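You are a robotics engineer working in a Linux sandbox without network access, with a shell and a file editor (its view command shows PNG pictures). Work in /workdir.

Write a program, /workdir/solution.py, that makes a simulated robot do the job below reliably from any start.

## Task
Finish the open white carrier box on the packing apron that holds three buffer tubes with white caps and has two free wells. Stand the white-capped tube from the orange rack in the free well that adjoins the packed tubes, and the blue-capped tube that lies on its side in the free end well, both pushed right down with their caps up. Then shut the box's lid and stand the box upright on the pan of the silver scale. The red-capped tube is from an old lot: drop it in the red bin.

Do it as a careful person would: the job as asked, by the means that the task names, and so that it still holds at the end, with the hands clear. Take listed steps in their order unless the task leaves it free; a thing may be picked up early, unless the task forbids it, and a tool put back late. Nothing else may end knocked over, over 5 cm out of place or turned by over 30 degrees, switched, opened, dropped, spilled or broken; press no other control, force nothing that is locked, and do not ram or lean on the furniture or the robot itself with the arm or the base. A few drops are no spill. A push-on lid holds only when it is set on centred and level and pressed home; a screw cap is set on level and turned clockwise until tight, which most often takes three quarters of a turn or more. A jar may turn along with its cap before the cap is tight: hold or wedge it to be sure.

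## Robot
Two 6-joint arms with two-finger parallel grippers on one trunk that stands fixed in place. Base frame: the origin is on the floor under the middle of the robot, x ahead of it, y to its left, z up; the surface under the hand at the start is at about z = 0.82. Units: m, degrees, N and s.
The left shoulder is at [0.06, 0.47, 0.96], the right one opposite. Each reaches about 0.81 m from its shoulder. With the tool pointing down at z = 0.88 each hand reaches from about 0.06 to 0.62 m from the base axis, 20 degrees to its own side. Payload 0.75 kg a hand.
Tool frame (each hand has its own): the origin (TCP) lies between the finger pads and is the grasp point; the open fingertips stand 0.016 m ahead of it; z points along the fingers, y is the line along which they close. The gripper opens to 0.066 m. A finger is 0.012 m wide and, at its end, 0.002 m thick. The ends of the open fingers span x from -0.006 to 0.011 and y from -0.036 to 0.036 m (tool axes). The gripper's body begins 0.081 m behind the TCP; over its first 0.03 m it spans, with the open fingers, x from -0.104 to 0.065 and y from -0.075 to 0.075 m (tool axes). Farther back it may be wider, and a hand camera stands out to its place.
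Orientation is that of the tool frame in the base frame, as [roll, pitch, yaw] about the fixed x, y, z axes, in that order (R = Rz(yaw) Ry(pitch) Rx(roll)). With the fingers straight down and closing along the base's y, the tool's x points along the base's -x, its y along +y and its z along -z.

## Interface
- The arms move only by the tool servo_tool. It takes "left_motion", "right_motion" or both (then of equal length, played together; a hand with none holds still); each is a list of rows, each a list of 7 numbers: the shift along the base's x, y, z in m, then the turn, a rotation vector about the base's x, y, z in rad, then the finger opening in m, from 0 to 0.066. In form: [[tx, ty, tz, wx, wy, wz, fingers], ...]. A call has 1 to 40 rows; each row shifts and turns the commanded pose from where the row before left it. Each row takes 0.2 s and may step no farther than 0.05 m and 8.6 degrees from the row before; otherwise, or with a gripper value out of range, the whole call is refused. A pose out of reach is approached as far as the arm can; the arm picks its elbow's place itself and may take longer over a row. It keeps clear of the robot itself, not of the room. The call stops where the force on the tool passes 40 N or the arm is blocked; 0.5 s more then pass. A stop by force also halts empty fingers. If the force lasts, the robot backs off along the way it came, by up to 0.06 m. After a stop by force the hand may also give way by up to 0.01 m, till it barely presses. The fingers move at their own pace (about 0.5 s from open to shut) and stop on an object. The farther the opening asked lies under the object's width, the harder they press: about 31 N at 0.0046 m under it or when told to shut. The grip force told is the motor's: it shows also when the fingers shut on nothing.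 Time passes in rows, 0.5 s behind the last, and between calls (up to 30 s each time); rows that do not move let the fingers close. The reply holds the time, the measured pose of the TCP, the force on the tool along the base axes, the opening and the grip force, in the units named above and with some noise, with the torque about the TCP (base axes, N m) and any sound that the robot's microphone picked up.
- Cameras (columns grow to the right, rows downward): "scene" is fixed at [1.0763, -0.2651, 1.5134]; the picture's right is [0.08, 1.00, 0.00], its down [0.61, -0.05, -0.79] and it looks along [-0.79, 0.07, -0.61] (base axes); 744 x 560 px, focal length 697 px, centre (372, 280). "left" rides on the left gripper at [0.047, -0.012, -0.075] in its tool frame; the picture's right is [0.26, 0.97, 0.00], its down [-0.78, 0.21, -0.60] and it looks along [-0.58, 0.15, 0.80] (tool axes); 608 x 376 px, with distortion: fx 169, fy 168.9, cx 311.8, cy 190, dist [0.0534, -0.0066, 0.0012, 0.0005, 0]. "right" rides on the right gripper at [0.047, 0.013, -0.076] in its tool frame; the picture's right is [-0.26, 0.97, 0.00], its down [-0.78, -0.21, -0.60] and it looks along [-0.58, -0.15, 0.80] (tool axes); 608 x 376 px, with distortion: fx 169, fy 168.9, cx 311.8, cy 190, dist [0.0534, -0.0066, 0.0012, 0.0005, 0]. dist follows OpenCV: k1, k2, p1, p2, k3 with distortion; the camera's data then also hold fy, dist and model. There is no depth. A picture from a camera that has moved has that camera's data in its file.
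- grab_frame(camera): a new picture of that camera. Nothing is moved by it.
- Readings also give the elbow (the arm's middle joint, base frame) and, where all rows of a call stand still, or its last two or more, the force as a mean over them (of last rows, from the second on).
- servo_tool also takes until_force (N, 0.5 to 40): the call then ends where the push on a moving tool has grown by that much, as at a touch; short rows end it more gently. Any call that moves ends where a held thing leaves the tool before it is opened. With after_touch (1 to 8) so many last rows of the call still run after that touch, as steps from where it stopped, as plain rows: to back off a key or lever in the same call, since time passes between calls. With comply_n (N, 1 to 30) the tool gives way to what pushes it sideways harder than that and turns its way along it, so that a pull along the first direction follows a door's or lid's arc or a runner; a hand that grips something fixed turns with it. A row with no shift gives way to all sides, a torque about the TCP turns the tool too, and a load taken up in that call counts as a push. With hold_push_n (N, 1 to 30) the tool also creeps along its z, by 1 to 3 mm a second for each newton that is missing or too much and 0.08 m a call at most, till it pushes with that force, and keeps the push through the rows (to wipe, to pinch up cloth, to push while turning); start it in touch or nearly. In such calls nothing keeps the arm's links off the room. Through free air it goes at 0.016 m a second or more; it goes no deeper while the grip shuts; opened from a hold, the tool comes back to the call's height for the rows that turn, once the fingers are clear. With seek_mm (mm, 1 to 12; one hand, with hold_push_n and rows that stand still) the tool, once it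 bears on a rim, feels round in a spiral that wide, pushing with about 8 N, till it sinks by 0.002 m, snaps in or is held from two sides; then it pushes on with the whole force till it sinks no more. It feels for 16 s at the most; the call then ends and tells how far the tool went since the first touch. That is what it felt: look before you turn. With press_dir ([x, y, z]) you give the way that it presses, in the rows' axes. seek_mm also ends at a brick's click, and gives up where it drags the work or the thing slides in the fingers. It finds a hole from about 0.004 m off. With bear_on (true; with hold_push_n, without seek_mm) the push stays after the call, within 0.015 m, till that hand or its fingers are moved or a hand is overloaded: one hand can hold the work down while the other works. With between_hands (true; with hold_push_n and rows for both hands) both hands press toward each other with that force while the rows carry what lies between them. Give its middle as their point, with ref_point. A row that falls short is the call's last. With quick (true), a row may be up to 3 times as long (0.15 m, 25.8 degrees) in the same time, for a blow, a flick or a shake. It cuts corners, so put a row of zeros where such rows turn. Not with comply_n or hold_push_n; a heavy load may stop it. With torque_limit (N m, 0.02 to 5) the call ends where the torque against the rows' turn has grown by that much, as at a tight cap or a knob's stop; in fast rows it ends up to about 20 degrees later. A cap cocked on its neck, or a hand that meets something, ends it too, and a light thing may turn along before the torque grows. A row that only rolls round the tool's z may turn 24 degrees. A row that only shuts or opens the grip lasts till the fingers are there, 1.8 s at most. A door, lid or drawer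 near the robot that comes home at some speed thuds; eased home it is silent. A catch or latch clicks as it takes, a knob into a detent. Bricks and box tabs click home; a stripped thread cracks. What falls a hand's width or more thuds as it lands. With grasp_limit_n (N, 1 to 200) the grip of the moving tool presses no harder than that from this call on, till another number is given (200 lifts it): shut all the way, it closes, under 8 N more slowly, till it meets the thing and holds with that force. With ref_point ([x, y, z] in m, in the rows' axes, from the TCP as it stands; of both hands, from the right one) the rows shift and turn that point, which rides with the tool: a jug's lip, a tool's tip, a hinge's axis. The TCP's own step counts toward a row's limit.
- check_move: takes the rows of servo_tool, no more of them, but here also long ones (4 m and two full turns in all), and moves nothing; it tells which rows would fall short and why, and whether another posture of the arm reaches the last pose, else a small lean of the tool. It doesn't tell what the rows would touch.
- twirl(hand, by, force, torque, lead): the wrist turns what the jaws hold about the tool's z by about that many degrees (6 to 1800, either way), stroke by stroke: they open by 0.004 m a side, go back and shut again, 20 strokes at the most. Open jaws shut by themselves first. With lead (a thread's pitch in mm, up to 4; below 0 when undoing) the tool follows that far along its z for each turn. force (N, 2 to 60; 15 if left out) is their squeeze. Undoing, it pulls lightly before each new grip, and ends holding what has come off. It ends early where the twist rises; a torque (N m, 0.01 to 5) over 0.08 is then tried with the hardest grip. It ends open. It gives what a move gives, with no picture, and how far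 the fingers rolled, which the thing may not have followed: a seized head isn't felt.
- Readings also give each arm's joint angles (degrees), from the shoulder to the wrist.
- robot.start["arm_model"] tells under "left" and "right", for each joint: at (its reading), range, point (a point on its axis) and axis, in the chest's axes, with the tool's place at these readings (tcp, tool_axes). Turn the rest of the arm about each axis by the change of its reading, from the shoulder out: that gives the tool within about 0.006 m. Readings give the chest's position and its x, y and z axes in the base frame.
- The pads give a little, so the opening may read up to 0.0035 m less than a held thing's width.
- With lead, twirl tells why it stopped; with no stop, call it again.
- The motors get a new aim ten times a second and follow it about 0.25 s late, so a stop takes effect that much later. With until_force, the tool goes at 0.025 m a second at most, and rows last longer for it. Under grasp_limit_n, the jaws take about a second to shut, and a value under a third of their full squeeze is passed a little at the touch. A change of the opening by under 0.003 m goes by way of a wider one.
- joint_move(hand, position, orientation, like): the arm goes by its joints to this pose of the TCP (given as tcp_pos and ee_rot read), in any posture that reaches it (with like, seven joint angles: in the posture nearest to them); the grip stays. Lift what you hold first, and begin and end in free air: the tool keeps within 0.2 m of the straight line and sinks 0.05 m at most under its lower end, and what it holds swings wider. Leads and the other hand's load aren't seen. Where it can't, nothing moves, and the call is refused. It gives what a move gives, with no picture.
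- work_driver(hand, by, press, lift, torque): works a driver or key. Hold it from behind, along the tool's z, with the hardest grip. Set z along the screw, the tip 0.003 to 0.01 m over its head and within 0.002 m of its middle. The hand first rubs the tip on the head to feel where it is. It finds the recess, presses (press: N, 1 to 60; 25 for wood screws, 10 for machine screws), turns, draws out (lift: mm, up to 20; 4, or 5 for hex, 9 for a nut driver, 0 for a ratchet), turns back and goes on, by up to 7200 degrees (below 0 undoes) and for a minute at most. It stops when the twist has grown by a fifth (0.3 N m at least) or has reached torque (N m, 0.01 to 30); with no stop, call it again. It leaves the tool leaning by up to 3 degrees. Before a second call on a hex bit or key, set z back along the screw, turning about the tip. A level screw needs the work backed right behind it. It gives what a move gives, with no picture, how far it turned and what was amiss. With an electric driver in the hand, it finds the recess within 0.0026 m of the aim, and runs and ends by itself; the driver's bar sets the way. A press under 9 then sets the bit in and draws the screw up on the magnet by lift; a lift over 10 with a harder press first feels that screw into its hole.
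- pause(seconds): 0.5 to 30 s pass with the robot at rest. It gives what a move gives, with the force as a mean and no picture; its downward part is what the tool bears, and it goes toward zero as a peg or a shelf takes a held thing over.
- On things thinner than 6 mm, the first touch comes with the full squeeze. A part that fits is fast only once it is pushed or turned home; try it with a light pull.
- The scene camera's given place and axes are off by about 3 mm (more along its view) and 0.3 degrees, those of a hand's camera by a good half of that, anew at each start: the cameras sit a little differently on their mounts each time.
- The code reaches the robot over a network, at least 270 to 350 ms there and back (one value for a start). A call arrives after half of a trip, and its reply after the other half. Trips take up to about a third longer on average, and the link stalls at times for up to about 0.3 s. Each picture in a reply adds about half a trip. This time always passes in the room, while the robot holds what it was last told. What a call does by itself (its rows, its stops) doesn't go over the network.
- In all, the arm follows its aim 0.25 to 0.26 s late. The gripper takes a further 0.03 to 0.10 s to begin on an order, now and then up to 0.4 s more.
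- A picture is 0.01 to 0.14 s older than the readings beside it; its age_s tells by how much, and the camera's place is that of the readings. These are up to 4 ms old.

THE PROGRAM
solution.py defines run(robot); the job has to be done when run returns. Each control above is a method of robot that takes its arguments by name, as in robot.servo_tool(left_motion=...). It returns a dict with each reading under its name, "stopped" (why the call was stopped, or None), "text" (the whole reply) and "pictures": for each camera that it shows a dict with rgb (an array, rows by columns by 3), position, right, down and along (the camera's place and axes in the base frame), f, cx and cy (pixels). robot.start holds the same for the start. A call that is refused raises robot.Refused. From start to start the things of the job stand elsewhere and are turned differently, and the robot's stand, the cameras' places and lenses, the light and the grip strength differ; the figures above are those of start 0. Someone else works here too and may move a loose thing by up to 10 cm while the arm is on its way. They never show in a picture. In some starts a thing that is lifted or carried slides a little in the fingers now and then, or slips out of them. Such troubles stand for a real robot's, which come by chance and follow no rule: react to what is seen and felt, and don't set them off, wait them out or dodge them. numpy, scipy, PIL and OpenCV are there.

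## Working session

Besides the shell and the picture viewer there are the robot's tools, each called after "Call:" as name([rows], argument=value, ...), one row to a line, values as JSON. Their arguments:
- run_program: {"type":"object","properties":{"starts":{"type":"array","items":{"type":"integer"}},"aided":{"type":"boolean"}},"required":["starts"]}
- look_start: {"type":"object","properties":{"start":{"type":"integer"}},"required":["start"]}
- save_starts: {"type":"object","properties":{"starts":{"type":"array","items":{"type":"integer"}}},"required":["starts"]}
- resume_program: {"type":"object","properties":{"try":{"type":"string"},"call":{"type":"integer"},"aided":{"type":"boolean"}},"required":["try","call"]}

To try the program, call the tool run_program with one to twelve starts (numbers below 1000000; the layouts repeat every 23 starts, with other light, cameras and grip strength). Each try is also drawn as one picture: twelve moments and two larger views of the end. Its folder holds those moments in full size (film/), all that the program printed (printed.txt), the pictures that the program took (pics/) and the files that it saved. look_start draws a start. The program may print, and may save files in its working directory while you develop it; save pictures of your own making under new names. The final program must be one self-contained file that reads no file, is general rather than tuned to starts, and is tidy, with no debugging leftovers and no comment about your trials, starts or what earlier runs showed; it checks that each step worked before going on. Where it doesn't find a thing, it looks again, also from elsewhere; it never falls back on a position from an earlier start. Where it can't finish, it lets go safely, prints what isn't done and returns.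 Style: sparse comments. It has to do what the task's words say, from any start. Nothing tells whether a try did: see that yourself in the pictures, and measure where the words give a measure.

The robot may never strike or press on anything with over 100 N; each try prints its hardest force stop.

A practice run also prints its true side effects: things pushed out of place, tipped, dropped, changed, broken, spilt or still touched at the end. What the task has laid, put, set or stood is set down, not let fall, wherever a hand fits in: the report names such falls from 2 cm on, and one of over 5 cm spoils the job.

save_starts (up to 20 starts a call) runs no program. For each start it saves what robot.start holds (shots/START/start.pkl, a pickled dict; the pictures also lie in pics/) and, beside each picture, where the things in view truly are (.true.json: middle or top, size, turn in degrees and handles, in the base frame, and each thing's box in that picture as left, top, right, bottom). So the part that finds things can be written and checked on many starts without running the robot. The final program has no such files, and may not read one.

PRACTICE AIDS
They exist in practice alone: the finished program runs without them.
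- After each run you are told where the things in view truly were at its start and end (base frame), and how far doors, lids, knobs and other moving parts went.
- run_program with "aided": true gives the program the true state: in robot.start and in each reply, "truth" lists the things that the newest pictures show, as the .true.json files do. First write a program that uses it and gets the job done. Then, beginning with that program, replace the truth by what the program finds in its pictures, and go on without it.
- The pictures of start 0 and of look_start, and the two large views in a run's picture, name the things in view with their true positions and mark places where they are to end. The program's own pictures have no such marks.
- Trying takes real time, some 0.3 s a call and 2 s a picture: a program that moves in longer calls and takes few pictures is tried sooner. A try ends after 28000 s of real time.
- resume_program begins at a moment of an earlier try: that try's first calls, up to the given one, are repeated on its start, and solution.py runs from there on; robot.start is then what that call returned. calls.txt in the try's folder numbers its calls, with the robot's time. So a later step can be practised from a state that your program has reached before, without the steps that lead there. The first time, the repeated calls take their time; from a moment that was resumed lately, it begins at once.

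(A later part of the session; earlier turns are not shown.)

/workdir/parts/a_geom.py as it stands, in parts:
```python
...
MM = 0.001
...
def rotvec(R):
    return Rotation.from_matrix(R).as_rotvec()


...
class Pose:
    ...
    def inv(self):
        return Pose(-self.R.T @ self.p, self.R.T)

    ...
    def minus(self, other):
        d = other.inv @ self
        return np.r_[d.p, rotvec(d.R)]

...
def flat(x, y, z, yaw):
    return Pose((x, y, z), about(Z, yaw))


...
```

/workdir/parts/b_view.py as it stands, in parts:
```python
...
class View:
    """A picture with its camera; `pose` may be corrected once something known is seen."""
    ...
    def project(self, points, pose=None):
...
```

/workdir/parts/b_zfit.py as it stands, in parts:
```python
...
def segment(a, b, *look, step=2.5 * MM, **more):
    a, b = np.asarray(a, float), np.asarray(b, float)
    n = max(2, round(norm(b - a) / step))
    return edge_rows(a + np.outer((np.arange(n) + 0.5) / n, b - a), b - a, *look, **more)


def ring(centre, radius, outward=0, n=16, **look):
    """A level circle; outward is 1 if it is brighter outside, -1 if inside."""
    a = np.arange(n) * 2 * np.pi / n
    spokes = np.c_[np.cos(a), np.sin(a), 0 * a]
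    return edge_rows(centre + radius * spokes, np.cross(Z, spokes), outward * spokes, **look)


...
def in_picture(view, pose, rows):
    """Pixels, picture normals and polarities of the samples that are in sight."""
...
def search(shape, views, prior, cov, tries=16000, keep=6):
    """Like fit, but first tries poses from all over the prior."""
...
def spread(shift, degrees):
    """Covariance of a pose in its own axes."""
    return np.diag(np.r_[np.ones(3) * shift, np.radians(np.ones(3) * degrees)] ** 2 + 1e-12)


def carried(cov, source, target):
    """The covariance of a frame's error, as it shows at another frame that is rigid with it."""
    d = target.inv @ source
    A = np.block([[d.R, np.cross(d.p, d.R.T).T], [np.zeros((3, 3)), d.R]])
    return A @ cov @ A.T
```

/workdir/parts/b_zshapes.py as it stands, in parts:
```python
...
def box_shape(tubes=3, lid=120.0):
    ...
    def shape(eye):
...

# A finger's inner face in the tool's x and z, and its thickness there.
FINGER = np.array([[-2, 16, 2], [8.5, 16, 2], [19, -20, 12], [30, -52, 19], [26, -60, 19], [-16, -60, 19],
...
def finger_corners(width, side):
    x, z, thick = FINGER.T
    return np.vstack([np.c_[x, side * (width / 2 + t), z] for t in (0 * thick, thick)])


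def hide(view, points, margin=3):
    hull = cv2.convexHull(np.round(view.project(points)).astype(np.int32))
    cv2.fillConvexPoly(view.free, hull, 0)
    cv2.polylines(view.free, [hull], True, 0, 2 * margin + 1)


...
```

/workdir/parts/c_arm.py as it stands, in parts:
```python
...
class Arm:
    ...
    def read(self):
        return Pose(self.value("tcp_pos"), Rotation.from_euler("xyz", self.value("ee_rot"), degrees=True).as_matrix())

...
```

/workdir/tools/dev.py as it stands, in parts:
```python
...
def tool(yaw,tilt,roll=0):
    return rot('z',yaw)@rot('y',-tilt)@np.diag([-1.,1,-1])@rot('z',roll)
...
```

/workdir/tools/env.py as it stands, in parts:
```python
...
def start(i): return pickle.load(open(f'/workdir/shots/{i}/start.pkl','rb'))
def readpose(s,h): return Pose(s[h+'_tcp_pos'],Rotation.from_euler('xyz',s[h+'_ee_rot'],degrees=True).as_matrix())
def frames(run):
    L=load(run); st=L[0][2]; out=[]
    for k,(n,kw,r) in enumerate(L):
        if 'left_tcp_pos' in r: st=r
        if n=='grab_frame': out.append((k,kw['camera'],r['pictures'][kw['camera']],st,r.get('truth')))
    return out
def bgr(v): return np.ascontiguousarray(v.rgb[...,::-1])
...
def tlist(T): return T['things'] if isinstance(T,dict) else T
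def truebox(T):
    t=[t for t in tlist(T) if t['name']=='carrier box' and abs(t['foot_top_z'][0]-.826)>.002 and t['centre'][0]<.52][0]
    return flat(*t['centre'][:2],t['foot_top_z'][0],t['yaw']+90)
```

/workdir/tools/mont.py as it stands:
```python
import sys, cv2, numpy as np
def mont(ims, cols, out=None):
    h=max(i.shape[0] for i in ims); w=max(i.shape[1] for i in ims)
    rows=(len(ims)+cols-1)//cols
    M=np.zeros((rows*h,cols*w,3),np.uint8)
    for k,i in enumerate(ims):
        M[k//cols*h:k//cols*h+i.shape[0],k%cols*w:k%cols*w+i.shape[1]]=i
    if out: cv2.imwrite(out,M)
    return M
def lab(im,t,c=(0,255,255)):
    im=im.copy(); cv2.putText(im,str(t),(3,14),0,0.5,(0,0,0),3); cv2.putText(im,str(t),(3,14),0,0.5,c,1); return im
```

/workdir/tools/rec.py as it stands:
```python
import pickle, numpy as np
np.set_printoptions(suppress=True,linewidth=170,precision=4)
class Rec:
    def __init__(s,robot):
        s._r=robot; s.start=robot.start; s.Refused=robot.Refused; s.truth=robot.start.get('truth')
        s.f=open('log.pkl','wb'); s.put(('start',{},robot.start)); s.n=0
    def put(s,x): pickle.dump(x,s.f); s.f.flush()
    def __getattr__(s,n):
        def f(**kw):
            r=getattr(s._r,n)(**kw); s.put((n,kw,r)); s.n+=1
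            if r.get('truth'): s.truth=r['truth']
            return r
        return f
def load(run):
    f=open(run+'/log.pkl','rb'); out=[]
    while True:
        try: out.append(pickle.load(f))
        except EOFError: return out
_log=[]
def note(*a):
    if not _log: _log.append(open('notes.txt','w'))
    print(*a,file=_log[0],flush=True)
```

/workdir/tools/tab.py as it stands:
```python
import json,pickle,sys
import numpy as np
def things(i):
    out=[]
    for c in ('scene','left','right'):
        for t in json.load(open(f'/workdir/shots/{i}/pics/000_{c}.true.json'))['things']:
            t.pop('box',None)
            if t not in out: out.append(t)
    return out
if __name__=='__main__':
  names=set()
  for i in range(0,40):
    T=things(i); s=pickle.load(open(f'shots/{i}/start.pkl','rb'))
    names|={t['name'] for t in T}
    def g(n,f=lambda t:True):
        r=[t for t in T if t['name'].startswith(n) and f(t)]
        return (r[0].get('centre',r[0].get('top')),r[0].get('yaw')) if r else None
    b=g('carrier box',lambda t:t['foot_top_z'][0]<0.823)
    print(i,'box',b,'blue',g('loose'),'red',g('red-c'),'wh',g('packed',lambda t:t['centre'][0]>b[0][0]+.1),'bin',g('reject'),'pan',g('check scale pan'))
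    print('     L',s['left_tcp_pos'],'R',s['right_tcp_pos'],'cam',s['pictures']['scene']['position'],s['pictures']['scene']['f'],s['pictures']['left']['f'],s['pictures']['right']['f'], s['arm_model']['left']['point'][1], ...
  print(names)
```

```bash
cd /workdir; cat > t2.py <<'E'
exec(open('tools/env.py').read())
F=frames('runs/007_start0'); ims=[]
for k,cam,pic,st,tr in F[14:22]:
    v=View(pic); tool=readpose(st,cam); print(k,cam,tool.p,v.pose.p,(tool.inv@v.pose).p, st[cam+'_grip_width'])
    ims.append(lab(cv2.resize(bgr(v),None,fx=.6,fy=.6),k))
mont(ims,4,'v/a.png')
E
python t2.py; tail -18 runs/007_start0/notes.txt | cut -c1-120
```

```text
31 left [0.3908 0.0463 0.9839] [0.3459 0.0764 1.0545] [ 0.0462 -0.0123 -0.075 ] 0.0659
33 left [0.3784 0.1547 1.0072] [0.3067 0.182  1.0529] [ 0.0476 -0.0125 -0.0745] 0.0659
36 right [ 0.493  -0.0568  0.9833] [ 0.4165 -0.0775  1.0229] [ 0.0461  0.012  -0.0747] 0.0659
38 right [ 0.5582 -0.0908  1.0461] [ 0.4775 -0.1298  1.0458] [ 0.0476  0.0112 -0.0751] 0.0659
40 right [ 0.5666 -0.1364  0.9789] [ 0.4854 -0.157   1.0097] [ 0.0468  0.0117 -0.0751] 0.0659
42 right [ 0.5638 -0.0678  1.0395] [ 0.4805 -0.0952  1.0557] [ 0.0469  0.0118 -0.0749] 0.0659
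44 right [ 0.4946 -0.152   0.9548] [ 0.4449 -0.1467  1.029 ] [ 0.0466  0.0118 -0.0754] 0.0659
46 right [ 0.5277 -0.1113  1.0346] [ 0.442  -0.136   1.0417] [ 0.048   0.0122 -0.0745] 0.0659
l [52. 35. 53. -1. 87.  5.] err [-0.9 -1.   2.5] [-0.2  0.4 -0.1] [0.18 0.94 0.55 0.23 0.29 0.32 0.   2.58 0.54 2.04 1.9
l [ 52.   4.  99. -19.  57.  20.] err [2.5 0.6 0.3] [-0.2  0.   0. ] [0.19 0.96 0.57 0.23 0.29 0.33 0.   2.64 0.52 1.99 
r [ 49.  33.  62. -20.  60.  25.] err [-1.2 -1.8  0.8] [-0.  -0.1  0.1] [0.22 1.14 0.59 0.23 0.23 0.28 0.   2.12 0.73 2.
r [ 44.  23.  78. -43.  31.  27.] err [ 0.9  0.3 -3. ] [ 0.2 -0.1  0. ] [0.21 1.25 0.61 0.23 0.24 0.27 0.   2.35 0.75 2.
r [ 37.  29.  72. -16.  45.  20.] err [ 1.   0.7 -0.3] [0.1 0.3 0.4] [0.21 1.22 0.58 0.27 0.32 0.21 0.   2.33 0.75 2.2  
r [ 46.  35.  54. -33.  54.  18.] err [-0.9 -0.1 -0.8] [ 0.1 -0.1  0.1] [0.2  1.22 0.59 0.27 0.31 0.21 0.   2.35 0.68 2.
r [37. 39. 52. -1. 89. 29.] err [ 1.9 -0.1 -0.7] [ 0.1  0.3 -0.2] [0.19 1.22 0.6  0.28 0.32 0.2  0.   2.23 0.8  2.4  2.3
r [ 45.  20.  83. -42.  37.  39.] err [-2.  -2.   1.9] [ 0.1 -0.3 -0.2] [0.19 1.17 0.58 0.3  0.35 0.21 0.   2.14 0.91 2.
r [43. 24. 76. -7. 74. 55.] err [ 1.4  1.7 -3.7] [-0.5 -0.1  0. ] [0.2  1.09 0.53 0.3  0.36 0.2  0.   1.93 1.05 2.54 3.0
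r [ 47.  28.  70. -40.  38.  30.] err [-0.9  0.7  2.4] [-0.1  0.5  0.1] [0.19 1.1  0.54 0.29 0.36 0.2  0.   1.84 0.99 2.
r [ 37.  30.  64. -14.  49.   9.] err [ 0.2 -0.1 -1.2] [-0.1  0.3  0. ] [0.19 1.11 0.55 0.3  0.38 0.2  0.   1.86 0.97 2.
r [ 44.  22.  79. -34.  50.  40.] err [-0.6 -2.  -1.2] [-0.2 -0.2 -0. ] [0.2  1.09 0.5  0.3  0.36 0.19 0.   1.91 0.84 2.
r [ 41.  40.  55. -14.  47.   4.] err [ 0.9 -1.4  1.6] [-0.1  0.3 -0.1] [0.19 1.1  0.5  0.3  0.36 0.19 0.   1.91 0.82 2.
r [ 50.  27.  73. -23.  59.  48.] err [ 0.2  0.1 -1.5] [-0.2 -0.1  0.2] [0.19 1.11 0.5  0.29 0.36 0.19 0.   1.88 0.83 2.
r [ 43.  44.  46. -22.  73.  27.] err [-1.1 -0.6  0.3] [ 0.2 -0.2  0.1] [0.19 1.13 0.52 0.28 0.36 0.18 0.   1.91 0.78 2.
r [ 78.  45.  35. -26.  48. -85.] err [0.7 2.2 1.1] [-0.3 -0.3 -0.2] [0.19 1.13 0.52 0.28 0.35 0.19 0.   1.96 0.73 2.99 
r [ 50.  47.  36. -30.  75.  24.] err [-1.4 -1.  -3.2] [-0.2 -0.6  0.8] [0.2  1.13 0.51 0.28 0.34 0.2  0.   1.99 0.67 2.
r [ 56.  13. 110. -78.  34. 113.] err [-0.1 -0.6  6.8] [ 0.2  0.5 -0.6] [0.2  1.12 0.51 0.28 0.35 0.2  0.   2.06 0.69 2.
```

View /workdir/v/a.png

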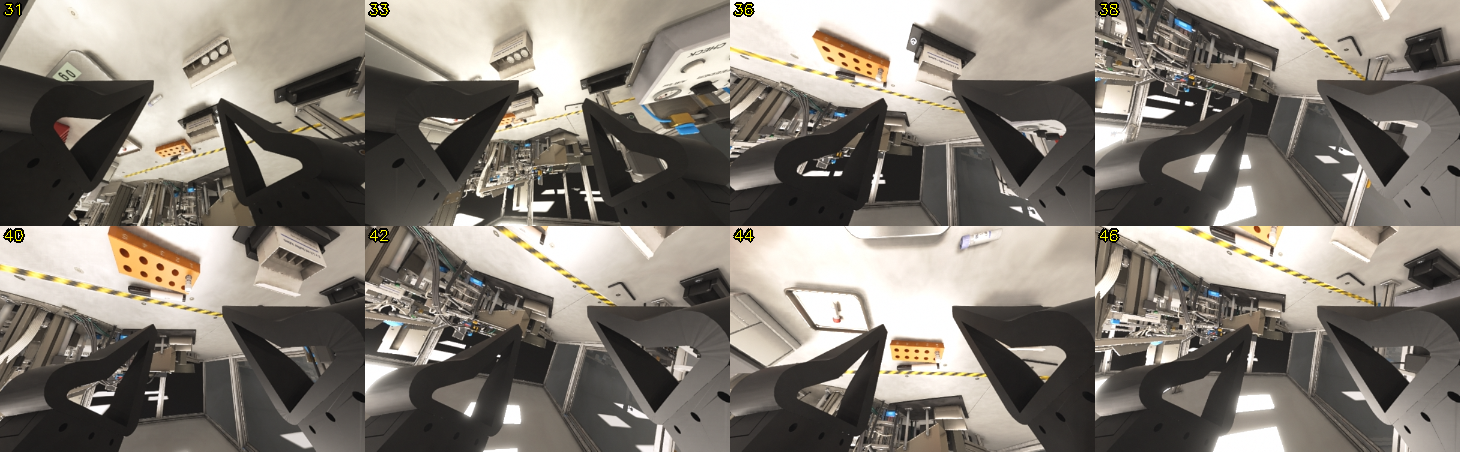

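```bash
cd /workdir; cat > t2.py <<'E'
exec(open('tools/env.py').read())
F=frames('runs/007_start0')
k,cam,pic,st,tr=F[1]
for t in tlist(tr): print(t)
L=load('runs/007_start0'); print(L[3][2].keys()); print(L[3][2]['text'][:600])
F6=frames('runs/006_start3')
ims=[lab(bgr(View(p)),k) for k,c,p,s,t in F6[-6:]]
mont(ims,3,'v/a.png')
E
python t2.py
```

```text
{'name': 'packed small tube', 'centre': [0.636, -0.112, 0.846], 'size': [0.013, 0.013, 0.047], 'yaw': -90.0, 'tilt': 0, 'foot_top_z': [0.823, 0.87]}
{'name': 'fourth well of the carrier box in dial pocket 3', 'top': [0.4, 0.065, 0.822], 'size': [0.012, 0.012], 'yaw': -90.0}
{'name': 'loose small tube', 'centre': [0.433, -0.073, 0.826], 'size': [0.013, 0.013, 0.047], 'yaw': 0.0, 'tilt': 88, 'foot_top_z': [0.817, 0.834]}
{'name': 'last well of the carrier box in dial pocket 3', 'top': [0.4, 0.05, 0.822], 'size': [0.012, 0.012], 'yaw': -90.0}
{'name': 'box lid', 'centre': [0.417, 0.08, 0.883], 'handles': [[0.423, 0.08, 0.89]], 'moves': 'turns', 'axis': [0.0, 1.0, 0.0], 'pivot': [0.411, 0.08, 0.871], 'now': 120.0, 'shut_open': [0.0, 115.0]}
{'name': 'carrier box', 'centre': [0.4, 0.08, 0.845], 'size': [0.08, 0.022, 0.051], 'yaw': -90.0, 'tilt': 0, 'foot_top_z': [0.82, 0.871]}
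{'name': 'check scale pan', 'top': [0.368, -0.18, 0.838], 'size': [0.116, 0.075], 'yaw': -90.0}
{'name': 'red-capped old-lot tube', 'centre': [0.53, -0.331, 0.83], 'size': [0.013, 0.013, 0.047], 'yaw': -101.0, 'tilt': 88, 'foot_top_z': [0.821, 0.838]}
{'name': 'reject bin', 'centre': [0.351, -0.458, 0.855], 'size': [0.1, 0.14, 0.07], 'yaw': 18.0, 'tilt': 0, 'foot_top_z': [0.82, 0.89], 'handles': [[0.371, -0.522, 0.854]]}
{'name': 'packed small tube', 'centre': [0.4, 0.11, 0.845], 'size': [0.013, 0.013, 0.047], 'yaw': -90.0, 'tilt': 0, 'foot_top_z': [0.822, 0.869]}
{'name': 'packed small tube', 'centre': [0.4, 0.095, 0.845], 'size': [0.013, 0.013, 0.047], 'yaw': -53.0, 'tilt': 0, 'foot_top_z': [0.822, 0.869]}
{'name': 'packed small tube', 'centre': [0.4, 0.08, 0.845], 'size': [0.013, 0.013, 0.047], 'yaw': -16.0, 'tilt': 0, 'foot_top_z': [0.822, 0.869]}
{'name': 'box lid', 'centre': [0.567, 0.0, 0.889], 'handles': [[0.573, 0.0, 0.896]], 'moves': 'turns', 'axis': [0.0, 1.0, 0.0], 'pivot': [0.561, 0.0, 0.877], 'now': 120.0, 'shut_open': [0.0, 115.0]}
{'name': 'carrier box', 'centre': [0.55, 0.0, 0.851], 'size': [0.08, 0.022, 0.051], 'yaw': -90.0, 'tilt': 0, 'foot_top_z': [0.826, 0.877]}
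{'name': 'print button', 'centre': [0.513, -0.565, 0.9], 'handles': [[0.513, -0.565, 0.904]], 'moves': 'slides', 'axis': [0.0, 0.0, -1.0], 'now': -0.0, 'shut_open': [0.0, 0.004]}
{'name': 'printer lid', 'centre': [0.591, -0.535, 0.902], 'handles': [[0.54, -0.535, 0.905]], 'moves': 'turns', 'axis': [0.0, 1.0, 0.0], 'pivot': [0.635, -0.535, 0.896], 'now': -0.0, 'shut_open': [0.0, 105.0]}
dict_keys(['stopped', 'text', 'taken', 'truth', 'pictures'])
taken
```

View /workdir/v/a.png

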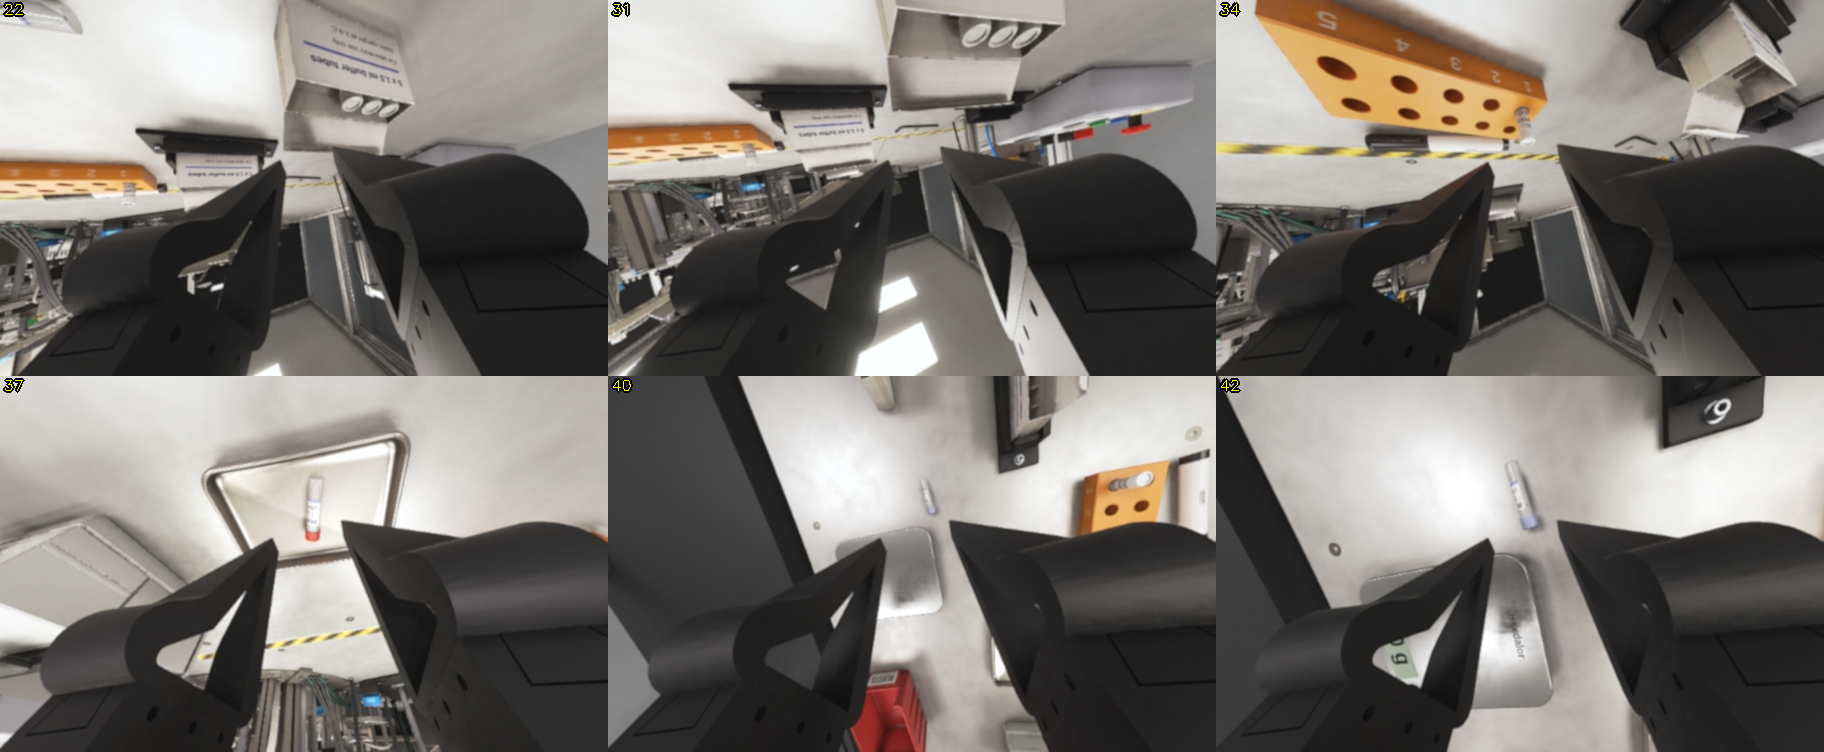

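```bash
cd /workdir; cat > t2.py <<'E'
exec(open('tools/env.py').read())
from tab import things
def rect(v,P,z,w,h,k=3000):
    xs=(np.arange(int(w*k))+.5)/k-w/2; ys=(np.arange(int(h*k))+.5)/k-h/2
    g=np.stack(np.meshgrid(xs,-ys),-1); g=np.dstack([g,np.full(g.shape[:2],z)])
    px=v.project(P@g).astype(np.float32)
    im=cv2.remap(bgr(v),px,None,cv2.INTER_CUBIC)
    for i in range(-10,11):
        for j in range(-10,11):
            cv2.circle(im,(int((w/2+i*.01)*k),int((h/2+j*.01)*k)),1 if i and j else 2,(255,0,0),-1)
    return im
ims=[]
for i in (0,1,2,5,9,11):
    s=start(i); v=View(s['pictures']['scene']); T=things(i)
    if i==0: print([t for t in T if 'rack' in t['name'] or 'scale' in t['name']])
    sc=[t for t in T if t['name']=='check scale']; rk=[t for t in T if 'rack' in t['name']]
    print(i,v.pose.p,rk,sc and sc[0]['centre'])
    if sc: ims.append(lab(rect(v,flat(*sc[0]['centre'][:2],.82,0),.018,.2,.17),i))
mont(ims,3,'v/a.png')
E
python t2.py
```

```text
[{'name': 'check scale pan', 'top': [0.368, -0.18, 0.838], 'size': [0.116, 0.075], 'yaw': -90.0}, {'name': 'check scale tare button', 'centre': [0.292, -0.225, 0.839], 'handles': [[0.292, -0.225, 0.841]], 'moves': 'slides', 'axis': [0.0, 0.0, -1.0], 'now': -0.0, 'shut_open': [0.0, 0.002]}, {'name': 'check scale', 'centre': [0.35, -0.18, 0.829], 'size': [0.14, 0.155, 0.018], 'yaw': -90.0, 'tilt': 0, 'foot_top_z': [0.82, 0.838]}]
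0 [ 1.0763 -0.2651  1.5134] [] [0.35, -0.18, 0.829]
1 [ 0.6464 -0.6693  1.5609] [] [0.35, -0.18, 0.829]
2 [ 0.7075 -0.8069  1.9604] [] [0.35, -0.23, 0.829]
5 [ 1.0097 -0.2928  1.5286] [] [0.35, -0.13, 0.829]
9 [0.9606 0.1529 1.5208] [] [0.35, -0.13, 0.829]
11 [ 0.833  -0.946   1.5168] [] [0.35, -0.13, 0.829]
```

View /workdir/v/a.png

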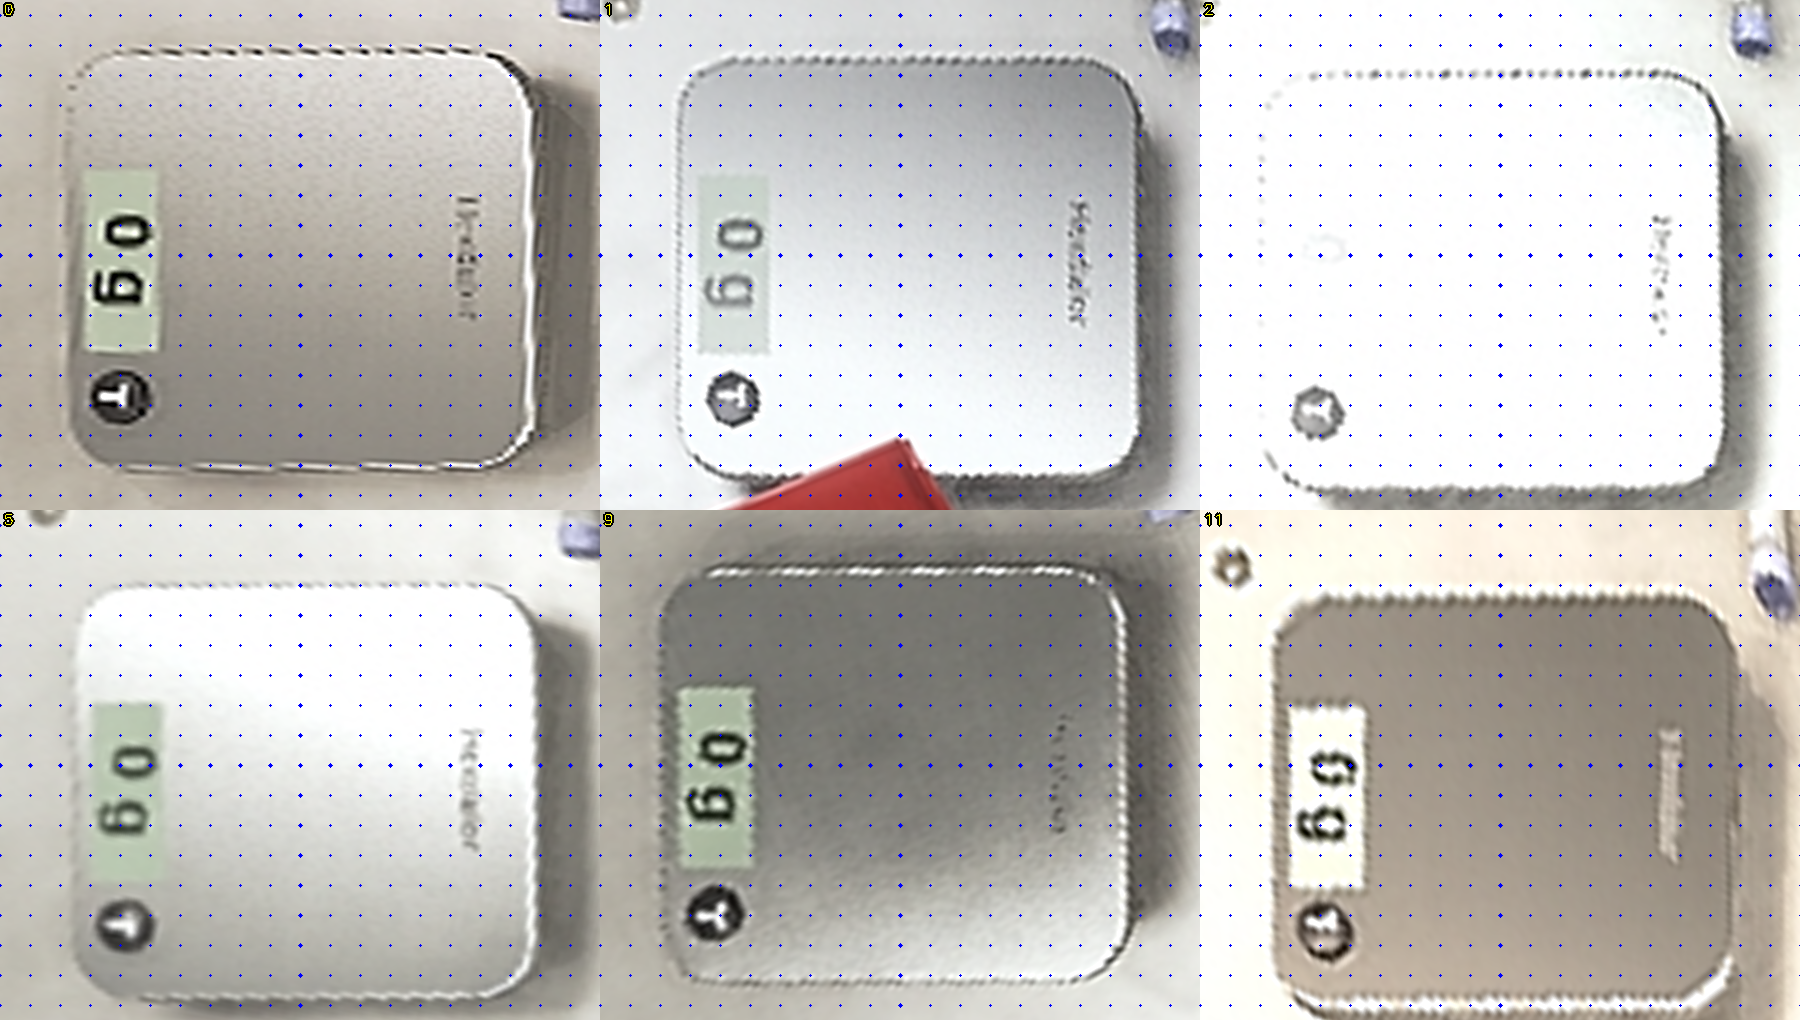

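```bash
cd /workdir; cat >> tools/env.py <<'E'
def rect(v,P,z,w,h,k=3000,grid=True):
    xs=(np.arange(int(w*k))+.5)/k-w/2; ys=(np.arange(int(h*k))+.5)/k-h/2
    g=np.stack(np.meshgrid(xs,-ys),-1); g=np.dstack([g,np.full(g.shape[:2],z)])
    px=v.project(P@g).astype(np.float32)
    im=cv2.remap(bgr(v),px,None,cv2.INTER_CUBIC)
    if grid:
      for i in range(-10,11):
        for j in range(-10,11):
            cv2.circle(im,(int((w/2+i*.01)*k),int((h/2+j*.01)*k)),1 if i and j else 2,(255,0,0),-1)
    return im
E
cat > t2.py <<'E'
exec(open('tools/env.py').read())
from tab import things
ims=[]
for i in (0,1,2,5,9,11):
    s=start(i); v=View(s['pictures']['scene']); T=things(i)
    by=[t for t in T if t['name']=='check scale'][0]['centre'][1]+.26
    ims.append(lab(rect(v,flat(.645,by-.245,.82,90),.022,.19,.11),i))
mont(ims,3,'v/a.png')
E
python t2.py
```

```text
(no output)
```

View /workdir/v/a.png

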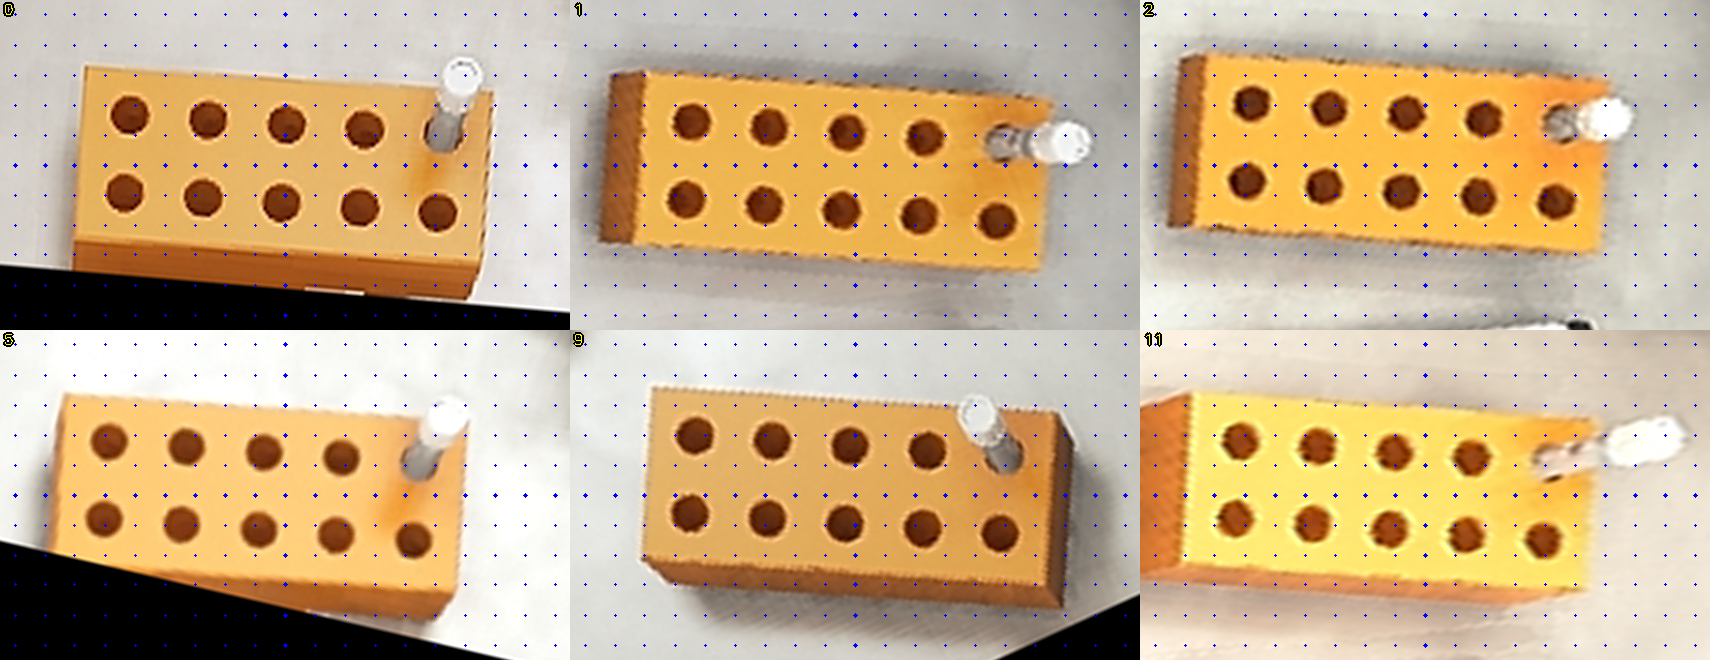

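```bash
cd /workdir; python - <<'E'
s=open('parts/b_zshapes.py').read()
new='''RACK_X, RACK_Y, RACK_TOP = 68 * MM, 29 * MM, 22 * MM
RACK_HOLES = np.array([(26 * MM * i, 13 * MM * j, RACK_TOP) for i in range(-2, 3) for j in (-1, 1)])


def rack_shape(eye):
    parts = [ring(hole, 6.3 * MM, 1, 8, weight=0.7) for hole in RACK_HOLES]
    for out, along in ((RACK_X * X, RACK_Y * Y), (RACK_Y * Y, RACK_X * X)):
        for out in (out, -out):
            level = 0 * Z if (eye - out) @ out > 0 else RACK_TOP * Z
            parts.append(segment(out - along + level, out + along + level, -out - (eye - level) * (level[2] == 0),
                                 ORANGE, step=5 * MM))
    return np.vstack(parts)


# The scale's frame: x away from its display.
SCALE_X, SCALE_Y, SCALE_TOP, PAN = 77 * MM, 69.5 * MM, 18 * MM, np.array([18, 0, 18]) * MM


def scale_shape(eye):
    r, up = 19 * MM, SCALE_TOP * Z
    parts = [ring(up + np.array([-58, -45, 2]) * MM, 9 * MM, 1, 12)]
    for s in (-1, 1):
        parts += [segment(up + (r - SCALE_X, s * SCALE_Y, 0), up + (SCALE_X - r, s * SCALE_Y, 0), step=6 * MM),
                  segment(up + (s * SCALE_X, r - SCALE_Y, 0), up + (s * SCALE_X, SCALE_Y - r, 0), step=6 * MM),
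                  segment(up + (-0.058 + s * 0.012, -0.03, 0), up + (-0.058 + s * 0.012, 0.03, 0), step=6 * MM),
                  segment(up + (-0.07, s * 0.03, 0), up + (-0.046, s * 0.03, 0), step=6 * MM)]
        for t in (-1, 1):
            arc = ring(up + (s * (SCALE_X - r), t * (SCALE_Y - r), 0), r, n=20)
            parts.append(arc[(s * arc[:, 4] > 0.1) & (-t * arc[:, 3] > 0.1)])
    return np.vstack(parts)


# A finger's inner'''
s=s.replace("# A finger's inner",new,1)
open('parts/b_zshapes.py','w').write(s)
E
cat >> tools/env.py <<'E'
def moved(shape,P):
    def f(eye):
        r=shape(P.inv@eye).copy(); r[:,:3]=P@r[:,:3]; r[:,3:6]=r[:,3:6]@P.R.T; r[:,6:9]=r[:,6:9]@P.R.T; return r
    return f
def world_shape(by):
    S=[moved(box_shape(),flat(.4,by,.82,0)),moved(box_shape(0),flat(.55,by-.08,.826,0)),moved(rack_shape,flat(.6453,by-.2448,.82,86)),moved(scale_shape,flat(.35,by-.26,.82,0))]
    return lambda eye: np.vstack([s(eye) for s in S])
E
cat > t.py <<'E'
exec(open('tools/env.py').read())
from multiprocessing import Pool
def do(run):
    L=load('runs/'+run); B=truebox(L[0][2]['truth']); res=[]; ims=[]; W=world_shape(B.p[1]); 
    for k,cam,pic,st,tr in frames('runs/'+run):
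        v=View(pic); tool=readpose(st,cam); w=st[cam+'_grip_width']
        for s in (-1,1): hide(v,tool@finger_corners(w,s))
        S=moved(W,v.pose.inv); cam0=v.pose
        cov=carried(spread(.007,3),tool,cam0)+spread(.002,.5)
        f=search(S,[v],cam0,cov,tries=24000)
        E=cam0@f.pose.inv
        d=(E@tool).minus(tool)
        res.append(dict(k=k,cam=cam,q=st[cam+'_joint angles'],tool=(tool.p,tool.R),E=(E.p,E.R),cov=f.cov,score=f.score,seen=f.seen,cam_pose=(v.pose.p,v.pose.R)))
        im=bgr(v)
        for u in in_picture(v,f.pose,S(f.pose.inv@v.pose.p))[1]: cv2.circle(im,tuple(np.round(u*16).astype(int)),12,(0,0,255),-1,cv2.LINE_AA,4)
        ims.append(lab(im,'%d %.2f'%(k,f.score)))
    mont(ims[::3][:9],3,f'v/{run}.png'); return res
runs=['007_start0','007_start3','007_start8','006_start0','006_start3']
out=dict(zip(runs,Pool(2).map(do,runs)))
pickle.dump(out,open('v/fits007.pkl','wb'))
for run in runs[:1]:
  for r in out[run]:
    E=Pose(*r['E']); tool=Pose(*r['tool']); d=(E@tool).minus(tool)
    print(r['k'],r['cam'][0],np.round(r['q']).astype(int),'%.2f %d'%(r['score'],r['seen']),'dp',((E@tool).p-tool.p).round(4)*1e3,'w',np.degrees(rotvec(E.R)).round(1),'tool w',np.degrees(d[3:]).round(1))
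E
export OMP_NUM_THREADS=1 OPENBLAS_NUM_THREADS=1; time python t.py
```

```text
3 l [ 58   7   0  98 -11  53  15] 0.52 587 dp [3.1 3.6 1.4] w [0.4 1.4 2.3] tool w [-0.2  1.4 -2.3]
5 l [43 20  0 78  1 77 10] 0.49 429 dp [ 1.7  3.9 -0.1] w [0.7 1.2 2.2] tool w [-0.2  1.3 -2.3]
7 l [ 57  18   0  78 -19  63 -72] 0.54 620 dp [1.6 3.2 0.6] w [0.2 1.1 2.7] tool w [ 1.5  0.5 -2.5]
9 l [ 71  13   0 100 -44  55  67] 0.54 479 dp [5.3 3.1 3.7] w [-0.8  0.3  2.8] tool w [-1.1  0.5 -2.7]
11 l [ 52  20   0  76   3  81 -64] 0.58 506 dp [1.3 3.3 2.3] w [1.5 1.1 2.2] tool w [ 1.5  0.9 -2.3]
13 l [ 59  24   0  70 -12  74  28] 0.54 584 dp [2.2 3.2 2.2] w [0.6 0.7 2.6] tool w [-0.8  1.2 -2.3]
15 l [  44   -4    0  118    3   35 -168] 0.65 314 dp [-2.1  3.7  0.9] w [0.6 1.4 1.9] tool w [ 0.8 -1.1 -1.9]
17 l [50 18  0 76 -5 75 19] 0.53 520 dp [2.3 4.3 0.1] w [0.5 1.1 2.4] tool w [-0.4  1.2 -2.4]
19 l [  40    2    0  110   22   37 -114] 0.53 627 dp [-1.7  0.5 -1.4] w [0.3 2.4 1.2] tool w [ 1.5 -0.6 -2.1]
21 l [ 39  16   0  87  23  67 -57] 0.62 351 dp [-2.5  3.1  1.4] w [1.1 1.1 1.3] tool w [ 0.5  1.  -1.7]
23 l [57 44  0 40 -3 95 46] 0.55 442 dp [1.6 2.9 2.1] w [1.6 0.5 2.6] tool w [-1.6  0.8 -2.5]
25 l [ 62   6   0 103 -20  56  53] 0.54 393 dp [3.8 4.5 1.7] w [0.1 0.7 2.3] tool w [-0.8  0.7 -2.2]
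27 l [ 58  21   0  72  -8  81 147] 0.61 214 dp [-0.1 10.7  6.1] w [-1.8  0.2  2.8] tool w [-0.1  1.3 -3.1]
29 l [  61   17    0   88  -18   61 -103] 0.61 275 dp [1.1 3.5 2.2] w [0.6 0.7 2.6] tool w [ 1.6 -0.2 -2.2]
31 l [52 35  0 53 -1 87  5] 0.51 514 dp [1.2 2.3 2.3] w [1.6 0.8 2.5] tool w [-0.7  1.7 -2.4]
33 l [ 52   5   0  98 -18  57  20] 0.50 434 dp [4.8 6.9 1.1] w [-0.8  1.8  2.2] tool w [ 0.7  1.3 -2.5]
36 r [ 49  33   0  62 -19  60  25] 0.54 304 dp [1.7 1.4 4.2] w [-4.9 -1.6  5. ] tool w [ 1.8  0.2 -6.9]
38 r [ 44  24   0  78 -43  31  27] 0.22 77 dp [-12.5  -7.2  -6.6] w [-6.4  5.1  3.4] tool w [-3.4  6.  -5.5]
40 r [ 37  29   0  72 -16  45  20] 0.56 258 dp [ 0.2  4.2 -0.3] w [-5.6 -2.4  4.7] tool w [ 2.1 -0.3 -7.4]
42 r [ 46  35   0  54 -33  54  18] 0.73 25 dp [ 2.5 -2.2  3.5] w [-4.3 -2.1  3.7] tool w [ 1.  -1.  -5.9]
44 r [36 39  0 52 -1 88 29] 0.57 156 dp [ 0.8  1.1 -3.7] w [-4.6 -1.3  5.5] tool w [ 4.6 -0.7 -5.6]
46 r [ 45  19   0  83 -41  37  38] 0.58 70 dp [ 5.3 -2.   3.1] w [-4.5 -2.4  5. ] tool w [-0.6 -1.4 -7. ]
48 r [43 25  0 75 -7 75 55] 0.55 183 dp [-0.6  1.6  7.2] w [-3.5  0.   5.3] tool w [ 2.7 -0.6 -5.7]
50 r [ 47  28   0  71 -41  38  30] 0.18 54 dp [-10.6  -4.8  -7.7] w [-5.8  2.7  2.9] tool w [-1.3  4.1 -5.6]
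52 r [ 37  30   0  65 -15  49   9] 0.66 194 dp [-0.8  3.7 -0.4] w [-5.5 -3.   4.4] tool w [ 2.2 -0.4 -7.3]
54 r [ 44  22   0  79 -34  50  40] 0.58 283 dp [1.8 3.1 3.2] w [-5.6 -2.1  4.1] tool w [ 2.  -1.2 -6.9]
56 r [ 41  40   0  55 -14  46   4] 0.57 119 dp [-1.8  0.4 -0.8] w [-3.7 -4.3  4.9] tool w [ 1.4 -2.  -7.1]
58 r [ 50  27   0  73 -23  59  48] 0.54 301 dp [-1.6 -5.5  9. ] w [-3.5 -1.2  6.5] tool w [-0.1 -0.8 -7.5]
60 r [ 43  43   0  46 -21  73  27] 0.53 302 dp [0.2 1.3 2.2] w [-4.8 -1.8  4.1] tool w [ 2.9 -1.1 -5.8]
62 r [ 78  46   0  33 -26  49 -85] 0.00 0 dp [0. 0. 0.] w [0. 0. 0.] tool w [ 0. -0. -0.]
64 r [ 50  47   0  36 -30  75  24] 0.54 288 dp [-0.   1.5  4.2] w [-5.1 -1.7  3.3] tool w [ 2.8 -0.6 -5.7]
66 r [ 56  13   0 109 -78  34 113] 0.58 317 dp [1.1 9.6 6. ] w [-5.2 -4.3  3.7] tool w [-0.4 -2.7 -7.2]
real	1m16.835s
user	2m14.321s
sys	0m12.619s
```

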